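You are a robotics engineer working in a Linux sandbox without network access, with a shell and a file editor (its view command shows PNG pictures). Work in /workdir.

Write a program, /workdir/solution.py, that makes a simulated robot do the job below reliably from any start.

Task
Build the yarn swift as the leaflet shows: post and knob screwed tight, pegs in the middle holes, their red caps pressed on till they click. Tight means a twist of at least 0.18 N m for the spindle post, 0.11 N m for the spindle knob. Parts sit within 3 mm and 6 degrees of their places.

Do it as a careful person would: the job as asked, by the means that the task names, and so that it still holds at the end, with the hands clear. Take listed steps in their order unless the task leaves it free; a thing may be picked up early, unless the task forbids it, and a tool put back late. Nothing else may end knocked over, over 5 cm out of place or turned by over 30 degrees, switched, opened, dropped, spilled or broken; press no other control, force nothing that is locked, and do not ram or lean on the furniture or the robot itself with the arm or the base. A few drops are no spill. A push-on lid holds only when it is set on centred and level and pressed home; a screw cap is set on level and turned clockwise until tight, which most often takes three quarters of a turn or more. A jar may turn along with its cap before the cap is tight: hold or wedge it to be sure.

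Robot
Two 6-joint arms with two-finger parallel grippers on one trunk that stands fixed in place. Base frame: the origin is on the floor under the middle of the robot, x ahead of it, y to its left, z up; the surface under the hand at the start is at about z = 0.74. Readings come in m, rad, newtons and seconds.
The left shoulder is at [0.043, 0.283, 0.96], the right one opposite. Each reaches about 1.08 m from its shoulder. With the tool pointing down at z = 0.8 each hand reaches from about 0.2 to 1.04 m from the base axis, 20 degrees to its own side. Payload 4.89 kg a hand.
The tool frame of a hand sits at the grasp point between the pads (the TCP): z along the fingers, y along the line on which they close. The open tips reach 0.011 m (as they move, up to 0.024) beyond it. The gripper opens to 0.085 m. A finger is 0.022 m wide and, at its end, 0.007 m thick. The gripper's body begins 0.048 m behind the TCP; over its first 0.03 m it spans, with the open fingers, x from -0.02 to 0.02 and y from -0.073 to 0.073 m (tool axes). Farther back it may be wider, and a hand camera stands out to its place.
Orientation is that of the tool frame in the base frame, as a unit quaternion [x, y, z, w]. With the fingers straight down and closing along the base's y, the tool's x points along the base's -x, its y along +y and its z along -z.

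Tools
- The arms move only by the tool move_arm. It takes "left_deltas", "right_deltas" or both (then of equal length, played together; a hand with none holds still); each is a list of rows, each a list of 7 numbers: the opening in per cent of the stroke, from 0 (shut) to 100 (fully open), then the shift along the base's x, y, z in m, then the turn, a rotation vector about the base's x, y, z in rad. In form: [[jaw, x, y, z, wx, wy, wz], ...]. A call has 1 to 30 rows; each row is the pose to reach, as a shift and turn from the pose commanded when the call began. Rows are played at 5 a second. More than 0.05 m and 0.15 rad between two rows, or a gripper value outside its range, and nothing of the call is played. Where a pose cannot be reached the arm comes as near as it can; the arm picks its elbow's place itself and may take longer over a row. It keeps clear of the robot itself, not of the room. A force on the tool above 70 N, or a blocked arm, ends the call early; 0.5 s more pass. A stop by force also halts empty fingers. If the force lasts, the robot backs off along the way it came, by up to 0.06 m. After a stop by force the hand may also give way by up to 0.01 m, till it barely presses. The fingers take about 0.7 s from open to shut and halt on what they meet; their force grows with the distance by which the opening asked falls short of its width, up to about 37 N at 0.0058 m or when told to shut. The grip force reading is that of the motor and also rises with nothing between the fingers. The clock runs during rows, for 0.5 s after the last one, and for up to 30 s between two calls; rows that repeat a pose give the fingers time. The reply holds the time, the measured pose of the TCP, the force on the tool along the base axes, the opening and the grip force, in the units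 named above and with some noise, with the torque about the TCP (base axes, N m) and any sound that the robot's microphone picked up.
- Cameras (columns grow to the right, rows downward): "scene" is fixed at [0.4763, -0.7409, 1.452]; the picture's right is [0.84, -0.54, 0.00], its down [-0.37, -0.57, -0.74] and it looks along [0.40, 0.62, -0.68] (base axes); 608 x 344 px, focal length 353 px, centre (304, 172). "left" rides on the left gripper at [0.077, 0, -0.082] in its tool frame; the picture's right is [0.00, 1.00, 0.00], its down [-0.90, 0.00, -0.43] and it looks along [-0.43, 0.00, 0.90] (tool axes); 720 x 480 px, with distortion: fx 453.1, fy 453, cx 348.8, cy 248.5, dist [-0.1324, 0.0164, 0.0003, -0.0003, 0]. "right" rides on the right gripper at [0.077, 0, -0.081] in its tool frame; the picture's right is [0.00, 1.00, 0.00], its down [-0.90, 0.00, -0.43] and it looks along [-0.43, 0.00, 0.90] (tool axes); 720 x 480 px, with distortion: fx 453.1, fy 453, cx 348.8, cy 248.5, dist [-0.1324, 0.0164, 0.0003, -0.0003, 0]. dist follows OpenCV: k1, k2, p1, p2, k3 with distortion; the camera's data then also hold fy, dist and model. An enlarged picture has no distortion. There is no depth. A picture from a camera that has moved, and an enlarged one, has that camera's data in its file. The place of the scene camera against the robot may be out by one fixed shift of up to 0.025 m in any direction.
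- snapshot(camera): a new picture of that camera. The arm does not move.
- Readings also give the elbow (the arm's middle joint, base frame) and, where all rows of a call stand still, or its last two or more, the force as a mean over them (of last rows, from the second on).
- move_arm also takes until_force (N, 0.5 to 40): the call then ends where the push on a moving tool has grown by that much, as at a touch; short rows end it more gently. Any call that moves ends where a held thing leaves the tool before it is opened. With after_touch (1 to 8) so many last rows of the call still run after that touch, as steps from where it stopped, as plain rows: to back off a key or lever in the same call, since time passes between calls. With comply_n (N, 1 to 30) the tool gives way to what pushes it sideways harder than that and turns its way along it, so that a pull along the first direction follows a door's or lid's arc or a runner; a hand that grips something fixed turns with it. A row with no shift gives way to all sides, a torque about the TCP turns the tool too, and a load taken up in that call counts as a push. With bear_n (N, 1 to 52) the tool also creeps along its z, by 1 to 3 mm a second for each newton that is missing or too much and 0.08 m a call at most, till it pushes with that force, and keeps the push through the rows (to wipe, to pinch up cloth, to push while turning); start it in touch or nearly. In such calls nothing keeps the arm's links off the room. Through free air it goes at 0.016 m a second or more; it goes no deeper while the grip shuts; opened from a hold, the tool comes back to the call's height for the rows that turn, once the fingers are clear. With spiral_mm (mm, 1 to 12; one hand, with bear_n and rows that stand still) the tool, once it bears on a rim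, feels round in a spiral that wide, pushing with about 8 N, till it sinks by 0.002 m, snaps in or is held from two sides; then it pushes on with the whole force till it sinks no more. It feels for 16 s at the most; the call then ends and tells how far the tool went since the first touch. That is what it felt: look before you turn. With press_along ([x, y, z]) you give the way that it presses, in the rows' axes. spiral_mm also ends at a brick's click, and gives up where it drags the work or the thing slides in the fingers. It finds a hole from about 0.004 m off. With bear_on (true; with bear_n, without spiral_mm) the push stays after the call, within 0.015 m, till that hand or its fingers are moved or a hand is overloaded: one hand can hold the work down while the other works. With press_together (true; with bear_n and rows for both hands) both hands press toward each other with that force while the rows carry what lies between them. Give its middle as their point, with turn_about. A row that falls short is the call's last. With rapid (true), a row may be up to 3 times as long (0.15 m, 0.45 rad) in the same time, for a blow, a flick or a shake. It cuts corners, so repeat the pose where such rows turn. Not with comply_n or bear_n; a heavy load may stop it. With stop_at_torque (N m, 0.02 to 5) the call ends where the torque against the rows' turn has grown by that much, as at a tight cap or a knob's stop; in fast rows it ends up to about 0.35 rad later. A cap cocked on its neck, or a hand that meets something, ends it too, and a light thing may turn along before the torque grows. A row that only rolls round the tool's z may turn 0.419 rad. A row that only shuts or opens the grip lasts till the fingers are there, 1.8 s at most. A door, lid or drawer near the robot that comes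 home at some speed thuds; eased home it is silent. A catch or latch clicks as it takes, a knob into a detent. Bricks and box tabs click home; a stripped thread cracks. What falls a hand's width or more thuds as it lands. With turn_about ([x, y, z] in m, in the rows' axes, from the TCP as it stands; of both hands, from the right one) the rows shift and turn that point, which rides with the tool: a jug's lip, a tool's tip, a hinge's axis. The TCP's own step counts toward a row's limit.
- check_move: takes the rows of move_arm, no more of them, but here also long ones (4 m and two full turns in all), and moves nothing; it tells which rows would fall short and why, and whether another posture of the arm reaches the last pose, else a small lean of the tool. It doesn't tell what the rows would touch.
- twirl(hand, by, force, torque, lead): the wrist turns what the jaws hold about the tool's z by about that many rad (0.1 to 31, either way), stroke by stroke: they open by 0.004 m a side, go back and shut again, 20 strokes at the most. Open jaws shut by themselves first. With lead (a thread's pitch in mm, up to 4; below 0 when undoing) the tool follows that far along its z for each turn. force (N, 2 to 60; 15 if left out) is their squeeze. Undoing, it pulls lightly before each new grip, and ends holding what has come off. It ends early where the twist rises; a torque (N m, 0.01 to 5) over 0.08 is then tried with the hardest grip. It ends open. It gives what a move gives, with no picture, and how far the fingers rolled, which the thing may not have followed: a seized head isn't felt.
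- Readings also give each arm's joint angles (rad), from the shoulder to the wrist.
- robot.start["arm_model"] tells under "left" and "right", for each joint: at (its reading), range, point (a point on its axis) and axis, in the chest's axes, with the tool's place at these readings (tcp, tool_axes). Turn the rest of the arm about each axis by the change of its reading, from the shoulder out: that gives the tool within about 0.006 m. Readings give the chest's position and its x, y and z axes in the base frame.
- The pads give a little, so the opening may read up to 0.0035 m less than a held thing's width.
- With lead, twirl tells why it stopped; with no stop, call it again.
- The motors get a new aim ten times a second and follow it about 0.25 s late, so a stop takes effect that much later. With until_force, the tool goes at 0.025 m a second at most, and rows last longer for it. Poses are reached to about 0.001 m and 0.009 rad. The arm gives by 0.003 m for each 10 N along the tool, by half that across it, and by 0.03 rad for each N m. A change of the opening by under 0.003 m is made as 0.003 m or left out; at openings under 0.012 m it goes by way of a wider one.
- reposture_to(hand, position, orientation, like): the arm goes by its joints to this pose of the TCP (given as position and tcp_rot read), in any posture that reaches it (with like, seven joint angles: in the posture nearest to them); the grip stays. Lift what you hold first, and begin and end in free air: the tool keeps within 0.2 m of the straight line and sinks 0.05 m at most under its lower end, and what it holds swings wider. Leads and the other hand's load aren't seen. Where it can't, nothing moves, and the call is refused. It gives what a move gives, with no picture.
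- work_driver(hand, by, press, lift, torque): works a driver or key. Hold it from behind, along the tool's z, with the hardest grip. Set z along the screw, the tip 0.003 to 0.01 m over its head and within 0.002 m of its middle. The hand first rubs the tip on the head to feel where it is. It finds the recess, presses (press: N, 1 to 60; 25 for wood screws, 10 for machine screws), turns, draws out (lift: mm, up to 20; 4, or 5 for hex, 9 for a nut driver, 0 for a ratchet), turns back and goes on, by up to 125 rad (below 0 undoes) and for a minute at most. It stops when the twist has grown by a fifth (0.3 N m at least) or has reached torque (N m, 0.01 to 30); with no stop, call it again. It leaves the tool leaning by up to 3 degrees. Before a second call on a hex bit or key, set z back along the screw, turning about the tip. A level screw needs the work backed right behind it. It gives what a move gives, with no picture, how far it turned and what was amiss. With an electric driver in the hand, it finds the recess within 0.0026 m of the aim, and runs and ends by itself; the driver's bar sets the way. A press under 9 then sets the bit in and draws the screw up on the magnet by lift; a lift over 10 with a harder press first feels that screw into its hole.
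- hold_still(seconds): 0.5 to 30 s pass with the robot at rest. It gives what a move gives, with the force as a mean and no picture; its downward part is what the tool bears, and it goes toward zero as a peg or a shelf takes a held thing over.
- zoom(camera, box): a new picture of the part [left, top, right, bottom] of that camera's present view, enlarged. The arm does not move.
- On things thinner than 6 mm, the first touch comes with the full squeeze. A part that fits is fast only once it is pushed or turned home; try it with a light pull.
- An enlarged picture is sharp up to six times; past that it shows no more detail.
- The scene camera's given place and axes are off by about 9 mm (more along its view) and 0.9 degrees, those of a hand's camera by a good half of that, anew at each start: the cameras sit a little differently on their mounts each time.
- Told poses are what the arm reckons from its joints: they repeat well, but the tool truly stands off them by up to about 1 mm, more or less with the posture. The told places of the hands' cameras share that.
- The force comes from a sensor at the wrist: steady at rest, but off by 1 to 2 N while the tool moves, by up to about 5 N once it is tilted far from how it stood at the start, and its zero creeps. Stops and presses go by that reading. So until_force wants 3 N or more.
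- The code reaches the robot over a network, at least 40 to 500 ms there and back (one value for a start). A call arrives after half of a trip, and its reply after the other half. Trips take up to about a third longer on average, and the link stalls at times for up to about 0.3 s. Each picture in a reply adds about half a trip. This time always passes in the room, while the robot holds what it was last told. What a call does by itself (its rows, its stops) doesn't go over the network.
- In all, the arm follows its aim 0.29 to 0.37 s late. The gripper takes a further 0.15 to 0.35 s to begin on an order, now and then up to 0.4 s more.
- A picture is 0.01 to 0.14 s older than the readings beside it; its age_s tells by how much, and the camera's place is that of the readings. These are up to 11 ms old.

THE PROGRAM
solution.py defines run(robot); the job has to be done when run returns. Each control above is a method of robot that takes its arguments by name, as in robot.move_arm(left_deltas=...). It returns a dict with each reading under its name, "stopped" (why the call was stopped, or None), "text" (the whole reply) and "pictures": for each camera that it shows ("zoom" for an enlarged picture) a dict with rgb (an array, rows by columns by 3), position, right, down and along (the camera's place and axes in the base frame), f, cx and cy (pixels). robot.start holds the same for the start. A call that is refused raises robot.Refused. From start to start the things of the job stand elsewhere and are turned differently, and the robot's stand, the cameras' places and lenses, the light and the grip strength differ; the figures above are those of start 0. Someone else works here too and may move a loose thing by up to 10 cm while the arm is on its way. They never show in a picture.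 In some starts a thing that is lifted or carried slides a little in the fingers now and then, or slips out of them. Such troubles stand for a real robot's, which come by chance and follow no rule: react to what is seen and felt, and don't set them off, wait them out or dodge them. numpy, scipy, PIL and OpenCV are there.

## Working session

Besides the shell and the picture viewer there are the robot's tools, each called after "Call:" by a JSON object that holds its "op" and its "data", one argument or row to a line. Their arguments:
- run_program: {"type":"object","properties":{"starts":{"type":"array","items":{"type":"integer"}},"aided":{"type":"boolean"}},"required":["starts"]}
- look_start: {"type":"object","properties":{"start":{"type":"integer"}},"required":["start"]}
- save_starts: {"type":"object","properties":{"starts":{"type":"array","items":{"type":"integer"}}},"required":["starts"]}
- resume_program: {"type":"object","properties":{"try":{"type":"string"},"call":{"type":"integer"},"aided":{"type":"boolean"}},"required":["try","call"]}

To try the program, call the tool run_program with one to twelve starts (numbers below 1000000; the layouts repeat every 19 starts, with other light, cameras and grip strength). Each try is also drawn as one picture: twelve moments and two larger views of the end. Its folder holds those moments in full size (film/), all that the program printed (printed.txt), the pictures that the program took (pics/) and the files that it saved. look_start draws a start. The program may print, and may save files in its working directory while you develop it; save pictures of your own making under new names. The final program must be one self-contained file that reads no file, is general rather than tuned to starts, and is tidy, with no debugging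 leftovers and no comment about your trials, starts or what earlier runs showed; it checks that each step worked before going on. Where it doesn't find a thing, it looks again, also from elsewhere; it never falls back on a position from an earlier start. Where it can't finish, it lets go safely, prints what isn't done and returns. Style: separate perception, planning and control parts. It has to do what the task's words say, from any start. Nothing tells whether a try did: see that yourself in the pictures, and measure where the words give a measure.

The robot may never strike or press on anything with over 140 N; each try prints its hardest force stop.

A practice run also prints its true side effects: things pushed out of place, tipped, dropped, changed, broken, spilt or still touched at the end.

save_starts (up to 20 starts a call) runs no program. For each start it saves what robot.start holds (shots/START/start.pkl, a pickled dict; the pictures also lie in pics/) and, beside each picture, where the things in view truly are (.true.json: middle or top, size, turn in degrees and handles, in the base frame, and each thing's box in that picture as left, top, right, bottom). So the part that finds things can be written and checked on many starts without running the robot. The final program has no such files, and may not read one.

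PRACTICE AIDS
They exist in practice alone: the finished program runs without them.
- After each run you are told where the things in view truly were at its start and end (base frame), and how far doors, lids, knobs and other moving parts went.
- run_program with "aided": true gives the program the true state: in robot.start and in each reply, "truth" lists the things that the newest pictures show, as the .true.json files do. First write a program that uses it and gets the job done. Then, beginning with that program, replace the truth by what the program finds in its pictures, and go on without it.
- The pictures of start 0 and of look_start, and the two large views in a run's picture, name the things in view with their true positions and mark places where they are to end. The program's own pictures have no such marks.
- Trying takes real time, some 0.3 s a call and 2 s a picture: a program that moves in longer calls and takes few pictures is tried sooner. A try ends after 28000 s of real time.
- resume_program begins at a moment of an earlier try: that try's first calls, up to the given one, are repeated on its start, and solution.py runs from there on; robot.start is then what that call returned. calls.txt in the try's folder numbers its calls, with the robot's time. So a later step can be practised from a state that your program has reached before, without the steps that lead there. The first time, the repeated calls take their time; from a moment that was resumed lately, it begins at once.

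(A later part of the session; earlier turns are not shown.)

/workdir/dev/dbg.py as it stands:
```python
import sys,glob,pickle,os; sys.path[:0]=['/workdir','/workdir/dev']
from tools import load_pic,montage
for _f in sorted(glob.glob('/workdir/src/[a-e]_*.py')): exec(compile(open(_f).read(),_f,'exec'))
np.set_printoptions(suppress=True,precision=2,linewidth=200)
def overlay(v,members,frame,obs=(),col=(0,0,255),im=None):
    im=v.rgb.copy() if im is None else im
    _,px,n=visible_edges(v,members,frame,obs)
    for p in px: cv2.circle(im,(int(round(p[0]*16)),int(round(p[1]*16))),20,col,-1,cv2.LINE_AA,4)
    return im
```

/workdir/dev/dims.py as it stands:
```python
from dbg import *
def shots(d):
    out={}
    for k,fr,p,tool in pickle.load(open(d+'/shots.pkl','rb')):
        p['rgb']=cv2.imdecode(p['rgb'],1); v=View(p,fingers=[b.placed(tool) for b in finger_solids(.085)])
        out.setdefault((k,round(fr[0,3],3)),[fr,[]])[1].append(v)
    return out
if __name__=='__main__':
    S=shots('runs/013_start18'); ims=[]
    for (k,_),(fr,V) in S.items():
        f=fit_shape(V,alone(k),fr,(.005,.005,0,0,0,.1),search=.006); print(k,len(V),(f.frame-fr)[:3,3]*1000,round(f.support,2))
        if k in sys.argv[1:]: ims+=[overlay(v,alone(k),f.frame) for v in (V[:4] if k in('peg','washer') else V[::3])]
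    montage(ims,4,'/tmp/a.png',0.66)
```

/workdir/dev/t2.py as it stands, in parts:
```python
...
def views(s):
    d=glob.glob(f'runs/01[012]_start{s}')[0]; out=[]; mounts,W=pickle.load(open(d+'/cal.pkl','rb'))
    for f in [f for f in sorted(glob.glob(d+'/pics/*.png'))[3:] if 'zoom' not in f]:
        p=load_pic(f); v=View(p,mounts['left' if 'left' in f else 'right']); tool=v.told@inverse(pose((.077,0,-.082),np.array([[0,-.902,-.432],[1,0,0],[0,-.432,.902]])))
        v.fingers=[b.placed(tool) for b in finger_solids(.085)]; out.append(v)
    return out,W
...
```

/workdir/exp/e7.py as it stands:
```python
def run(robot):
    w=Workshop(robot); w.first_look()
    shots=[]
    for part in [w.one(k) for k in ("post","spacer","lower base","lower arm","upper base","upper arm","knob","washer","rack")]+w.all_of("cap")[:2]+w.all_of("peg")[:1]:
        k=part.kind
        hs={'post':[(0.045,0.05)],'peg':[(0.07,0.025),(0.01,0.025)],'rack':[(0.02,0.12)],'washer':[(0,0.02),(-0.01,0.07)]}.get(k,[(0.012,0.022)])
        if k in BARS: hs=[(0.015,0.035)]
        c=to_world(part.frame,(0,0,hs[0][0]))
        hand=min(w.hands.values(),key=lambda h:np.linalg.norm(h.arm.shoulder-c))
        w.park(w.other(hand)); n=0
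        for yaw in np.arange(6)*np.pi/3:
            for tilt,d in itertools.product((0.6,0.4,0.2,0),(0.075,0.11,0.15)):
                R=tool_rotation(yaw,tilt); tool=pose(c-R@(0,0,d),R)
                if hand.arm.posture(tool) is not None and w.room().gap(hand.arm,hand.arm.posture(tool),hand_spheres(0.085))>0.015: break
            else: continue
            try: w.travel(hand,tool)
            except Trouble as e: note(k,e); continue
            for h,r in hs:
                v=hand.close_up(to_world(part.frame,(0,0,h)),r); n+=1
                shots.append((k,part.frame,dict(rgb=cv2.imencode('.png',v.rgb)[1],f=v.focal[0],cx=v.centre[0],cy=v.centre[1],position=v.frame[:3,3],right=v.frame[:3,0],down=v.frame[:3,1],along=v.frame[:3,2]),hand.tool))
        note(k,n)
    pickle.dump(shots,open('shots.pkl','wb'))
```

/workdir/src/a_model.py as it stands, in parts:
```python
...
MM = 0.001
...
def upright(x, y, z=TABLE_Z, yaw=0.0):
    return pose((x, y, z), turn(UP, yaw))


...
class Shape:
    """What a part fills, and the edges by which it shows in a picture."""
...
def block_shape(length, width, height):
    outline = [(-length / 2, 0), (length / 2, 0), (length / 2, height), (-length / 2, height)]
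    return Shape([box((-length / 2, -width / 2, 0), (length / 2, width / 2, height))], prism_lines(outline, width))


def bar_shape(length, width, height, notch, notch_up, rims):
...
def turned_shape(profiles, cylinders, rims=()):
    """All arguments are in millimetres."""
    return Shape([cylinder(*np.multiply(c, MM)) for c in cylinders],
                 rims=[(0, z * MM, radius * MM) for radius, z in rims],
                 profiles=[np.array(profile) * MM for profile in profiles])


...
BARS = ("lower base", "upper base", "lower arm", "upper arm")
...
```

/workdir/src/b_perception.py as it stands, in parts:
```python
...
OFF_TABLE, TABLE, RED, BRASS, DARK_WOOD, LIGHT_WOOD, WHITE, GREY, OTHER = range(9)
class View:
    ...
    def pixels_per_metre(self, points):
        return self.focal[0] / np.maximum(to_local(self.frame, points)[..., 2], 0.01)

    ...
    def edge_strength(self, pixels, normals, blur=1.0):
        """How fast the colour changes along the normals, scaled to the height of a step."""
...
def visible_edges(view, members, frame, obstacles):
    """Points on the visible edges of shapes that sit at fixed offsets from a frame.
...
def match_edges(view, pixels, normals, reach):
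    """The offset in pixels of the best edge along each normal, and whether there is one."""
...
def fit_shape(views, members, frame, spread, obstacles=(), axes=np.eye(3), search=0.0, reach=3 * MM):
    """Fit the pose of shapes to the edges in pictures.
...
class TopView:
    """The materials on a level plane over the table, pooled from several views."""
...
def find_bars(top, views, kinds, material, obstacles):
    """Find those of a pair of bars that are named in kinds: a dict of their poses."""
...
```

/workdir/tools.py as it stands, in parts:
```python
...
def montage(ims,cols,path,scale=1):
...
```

```bash
cd /workdir && cat > dev/dims2.py <<'E'
from dims import *
S=shots('runs/013_start18')
for key,(fr,V) in shots('runs/014_start18').items(): S.setdefault(key,[fr,[]])[1].extend(V)
def T(prof,cyl,rims=()): return turned_shape(prof,cyl,rims)
def bar(up,arm):
    def f(p):
        L,W,H,N,hr=p[:5]; rims=[]
        if arm: rims=[(s*x*MM,H*MM,p[5]*MM) for s in(-1,1) for x in p[6:9]]
        if arm or not up: rims+=[(0,H*MM/2 if up else H*MM,hr*MM)]
        sh=bar_shape(L*MM,W*MM,H*MM,N*MM,up,rims)
        if up and not arm:
            st=T([[(hr,H/2),(hr,p[5]-1),(hr-1,p[5])]],[(hr,H/2,p[5])]); sh.solids=st.solids+sh.solids; sh.profiles=st.profiles
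        return sh
    return f
M={'post':(lambda p:T([[(p[0],0),(p[0],p[1])],[(p[2],p[1]),(p[2],p[3])],[(p[4],p[3]),(p[4],p[5]-.8),(p[4]-.8,p[5])]],[(p[0],0,p[1]),(p[2],p[1],p[3]),(p[4],p[3],p[5])]),[14,40,4,75.6,3,85]),
 'spacer':(lambda p:T([[(p[0]-.5,0),(p[0],.5),(p[0],p[1]-.5),(p[0]-.5,p[1])]],[(p[0],0,p[1])],[(p[2],p[1])]),[18,10,4.4]),
 'washer':(lambda p:T([[(p[0]-.5,p[3]),(p[0],p[3]+.5),(p[0],p[1]-.5),(p[0]-.5,p[1])]],[(p[0],p[3],p[1])],[(p[2],p[1])]),[14,3,5,0]),
 'knob':(lambda p:T([[(p[0],0),(p[0],p[1])],[(p[2],p[1]),(p[3],p[4]),(p[3],p[5]),(p[6],p[7])]],[(p[0],0,p[1]),(p[3],p[1],p[7])]),[9,6,13,15,10,20,13,24]),
 'cap':(lambda p:T([[(p[0],0),(p[1],4),(p[2],8),(p[3],12),(p[4],16),(p[5],p[7]-2.5),(p[6],p[7]-.7),(0.1,p[7])]],[(12,0,p[7])]),[7,10.5,11.7,11.8,10.5,7,4,21]),
 'peg':(lambda p:T([[(p[0],p[4]),(p[0],p[1])],[(p[2],p[1]),(p[2],p[3]-1),(p[2]-1,p[3])]],[(p[0],p[4],p[1]),(p[2],p[1],p[3])]),[7.5,77,3.5,85,0]),
 'rack':(lambda p:block_shape(*np.array(p)*MM),[190,34,15]),
 'lower base':(bar(True,False),[256,40,22,41.5,3,32]),'upper base':(bar(False,False),[256,40,22,41.5,3.5]),
 'lower arm':(bar(True,True),[400,32,18,33,4.5,5,100,140,180]),'upper arm':(bar(False,True),[400,32,18,33,4.5,5,100,140,180])}
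from scipy.spatial import cKDTree
def solve(k,fr,V):
    mk,p0=M[k]; p0=np.array(p0,float); fr=fit_shape(V,[(mk(p0),np.eye(4))],fr,(.005,.005,0,0,0,.1),search=.004).frame
    # params + a shift of each view in its picture plane (pose noise)
    x=np.concatenate([p0,np.zeros(3),np.zeros(2*len(V))]); n=len(p0)
    def edges(x,i): 
        _,px,nr=visible_edges(V[i],[(mk(x[:n]),np.eye(4))],fr@upright(x[n]*MM,x[n+1]*MM,0,x[n+2]*.01),())
        sc=V[i].pixels_per_metre(fr[:3,3])*MM
        return px+x[n+3+2*i:n+5+2*i]*sc,nr,sc
    for reach in (2,1.5,1,.7,.5,.5):
        J=[];E=[]
        for i,v in enumerate(V):
            px,nr,sc=edges(x,i)
            if len(px)<10: continue
            off,ok=match_edges(v,px,nr,np.full(len(px),max(2,reach*sc))); tgt=(px+nr*off[:,None])[ok]; px,nr=px[ok],nr[ok]
            rows=np.zeros((len(px),len(x)))
            for j in range(n+3):
                y=x.copy(); y[j]+=.05; q,_,_=edges(y,i); d,ix=cKDTree(q).query(px); rows[:,j]=np.where(d<.12*sc,((q[ix]-px)*nr).sum(1)/.05/sc,0)
            rows[:,n+3+2*i:n+5+2*i]=nr; J.append(rows); E.append(off[ok]/sc)
        J=np.vstack(J);E=np.concatenate(E); pr=np.concatenate([np.full(n+3,3.),np.full(2*len(V),.15)]); x0=np.concatenate([p0,np.zeros(len(x)-n)]); st=np.zeros(len(x))
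        for _ in range(5):
            w=.1/((reach*.25)**2+(E-J@st)**2); A=(J.T*w)@J+np.diag(pr**-2); st=np.linalg.solve(A,(J.T*w)@E-(x-x0)/pr**2)
        x+=st
    print(k,len(V),x[:n],'+-',np.sqrt(np.diag(np.linalg.inv(A)))[:n],'rms view',x[n+3:].std().round(2),flush=True)
    return mk(x[:n]),fr@upright(x[n]*MM,x[n+1]*MM,0,x[n+2]*.01)
ims=[]
for (k,_),(fr,V) in S.items():
    if len(sys.argv)>1 and k not in sys.argv[1:]: continue
    sh,f=solve(k,fr,V); ims+=[overlay(v,[(sh,np.eye(4))],f) for v in (V[-2:] if k in('peg','washer') else V[-2:-1])]
montage(ims,4,'/tmp/a.png',0.66)
E
time python3 dev/dims2.py
```

```text
post 12 [14.09 39.63  3.93 75.39  2.95 84.68] +- [0.01 0.09 0.01 0.08 0.02 0.08] rms view 0.13
spacer 12 [18.02 10.17  4.37] +- [0.02 0.08 0.08] rms view 0.12
lower base 10 [256.42  39.96  21.67  41.25   2.97  32.14] +- [2.29 0.04 0.07 0.05 0.02 0.13] rms view 0.12
lower arm 12 [399.99  32.23  18.12  32.84   4.4    4.96 100.75 140.   180.  ] +- [0.3  0.03 0.05 0.05 0.03 0.11 0.24 3.   3.  ] rms view 0.12
upper base 12 [256.33  40.1   22.09  41.41   3.49] +- [2.84 0.04 0.07 0.22 0.04] rms view 0.13
upper arm 10 [400.    32.23  17.91  32.81   4.37   5.   100.   140.   180.  ] +- [3.   0.04 0.06 0.17 0.09 3.   3.   3.   3.  ] rms view 0.1
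knob 5 [ 9.05  7.92 14.4  14.99  9.99 20.16 12.93 23.66] +- [0.21 0.15 0.14 0.04 0.43 0.2  0.16 0.13] rms view 0.15
washer 20 [13.99  3.08  4.28  0.25] +- [0.02 0.07 0.08 0.07] rms view 0.1
rack 10 [191.    34.1   19.25] +- [0.21 0.04 0.06] rms view 0.11
cap 3 [ 7.   10.5  11.79 11.84 10.73  7.    4.   21.  ] +- [3.   3.   0.27 0.06 0.13 3.   3.   3.  ] rms view 0.05
cap 5 [ 7.   10.5  11.9  11.81 10.5   7.    4.   21.  ] +- [3.   3.   0.05 0.07 3.   3.   3.   3.  ] rms view 0.06
peg 20 [ 7.6  78.15  3.52 84.33  4.67] +- [0.01 0.13 0.02 0.12 0.12] rms view 0.17
cap 2 [ 9.12 11.4  11.85 11.75 10.24  6.94  3.88 21.28] +- [0.28 0.13 0.12 0.1  0.15 0.37 0.5  0.24] rms view 0.1
cap 6 [ 8.82 11.39 11.81 11.72 10.26  6.56  3.06 21.5 ] +- [0.11 0.08 0.09 0.06 0.07 0.19 0.3  0.1 ] rms view 0.1
real	0m34.781s
user	0m37.099s
sys	0m2.470s
```

View /tmp/a.png

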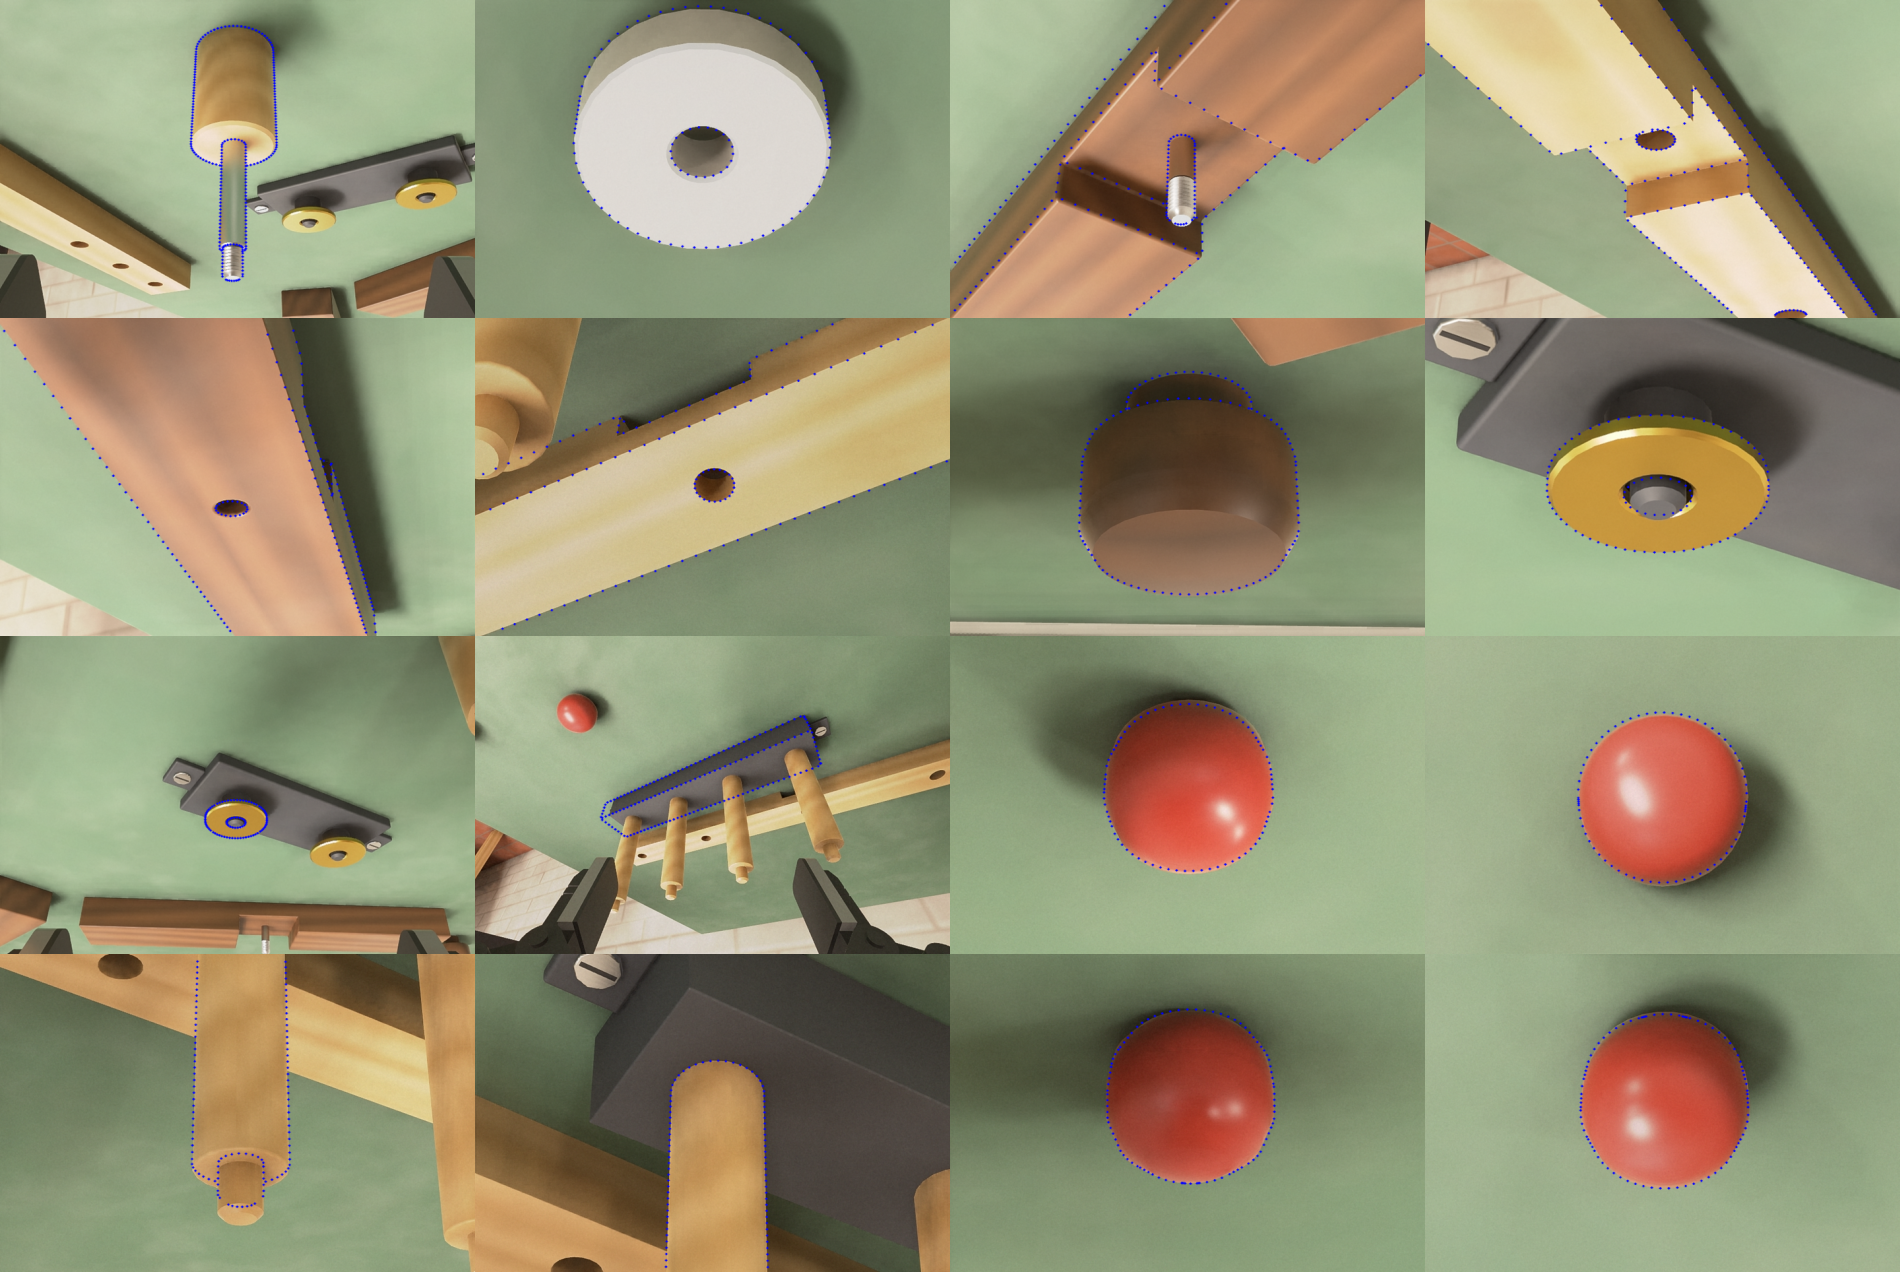

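```bash
cd /workdir && sed -i 's/\[7.5,77,3.5,85,0\]/[7.5,79,3.5,89,5]/; s/\[190,34,15\]/[182,34,20]/' dev/dims2.py && python3 dev/dims2.py peg rack && cat > /tmp/t.py <<'E'
import sys; sys.path[:0]=['/workdir/dev']
from t2 import *
for s in (0,5,9):
  V,W=views(s); top=TopView(V)
  for kinds,m,Ls in ((BARS[:2],[DARK_WOOD],(.25,.254,.256,.258,.26,.262,.264)),):
    for k,f in find_bars(top,V,kinds,m,()).items():
        r=[]
        for L in Ls:
            ends=Shape([],[(np.array([e*L/2,-.018,.022]),np.array([e*L/2,.018,.022])) for e in(-1,1)])
            o=[]
            for v in V:
                _,px,n=visible_edges(v,[(ends,np.eye(4))],f,())
                if len(px)>3: o+=list(v.edge_strength(px[:,None],n)[:,0])
            r.append(np.mean(o))
        print(s,k,np.array(r))
E
python3 /tmp/t.py
```

```text
rack 10 [180.33  34.11  19.24] +- [0.1  0.04 0.05] rms view 0.11
peg 20 [ 7.58 79.46  3.51 87.77  4.67] +- [0.01 0.08 0.02 0.09 0.12] rms view 0.19
0 lower base [0.03 0.3  0.51 0.72 0.84 0.82 0.65]
0 upper base [0.05 0.33 0.54 0.72 0.76 0.66 0.49]
5 lower base [0.09 0.28 0.4  0.53 0.63 0.65 0.62]
5 upper base [0.06 0.29 0.46 0.64 0.73 0.71 0.56]
9 lower base [0.1  0.33 0.49 0.64 0.73 0.69 0.55]
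9 upper base [0.07 0.33 0.5  0.63 0.65 0.54 0.4 ]
```

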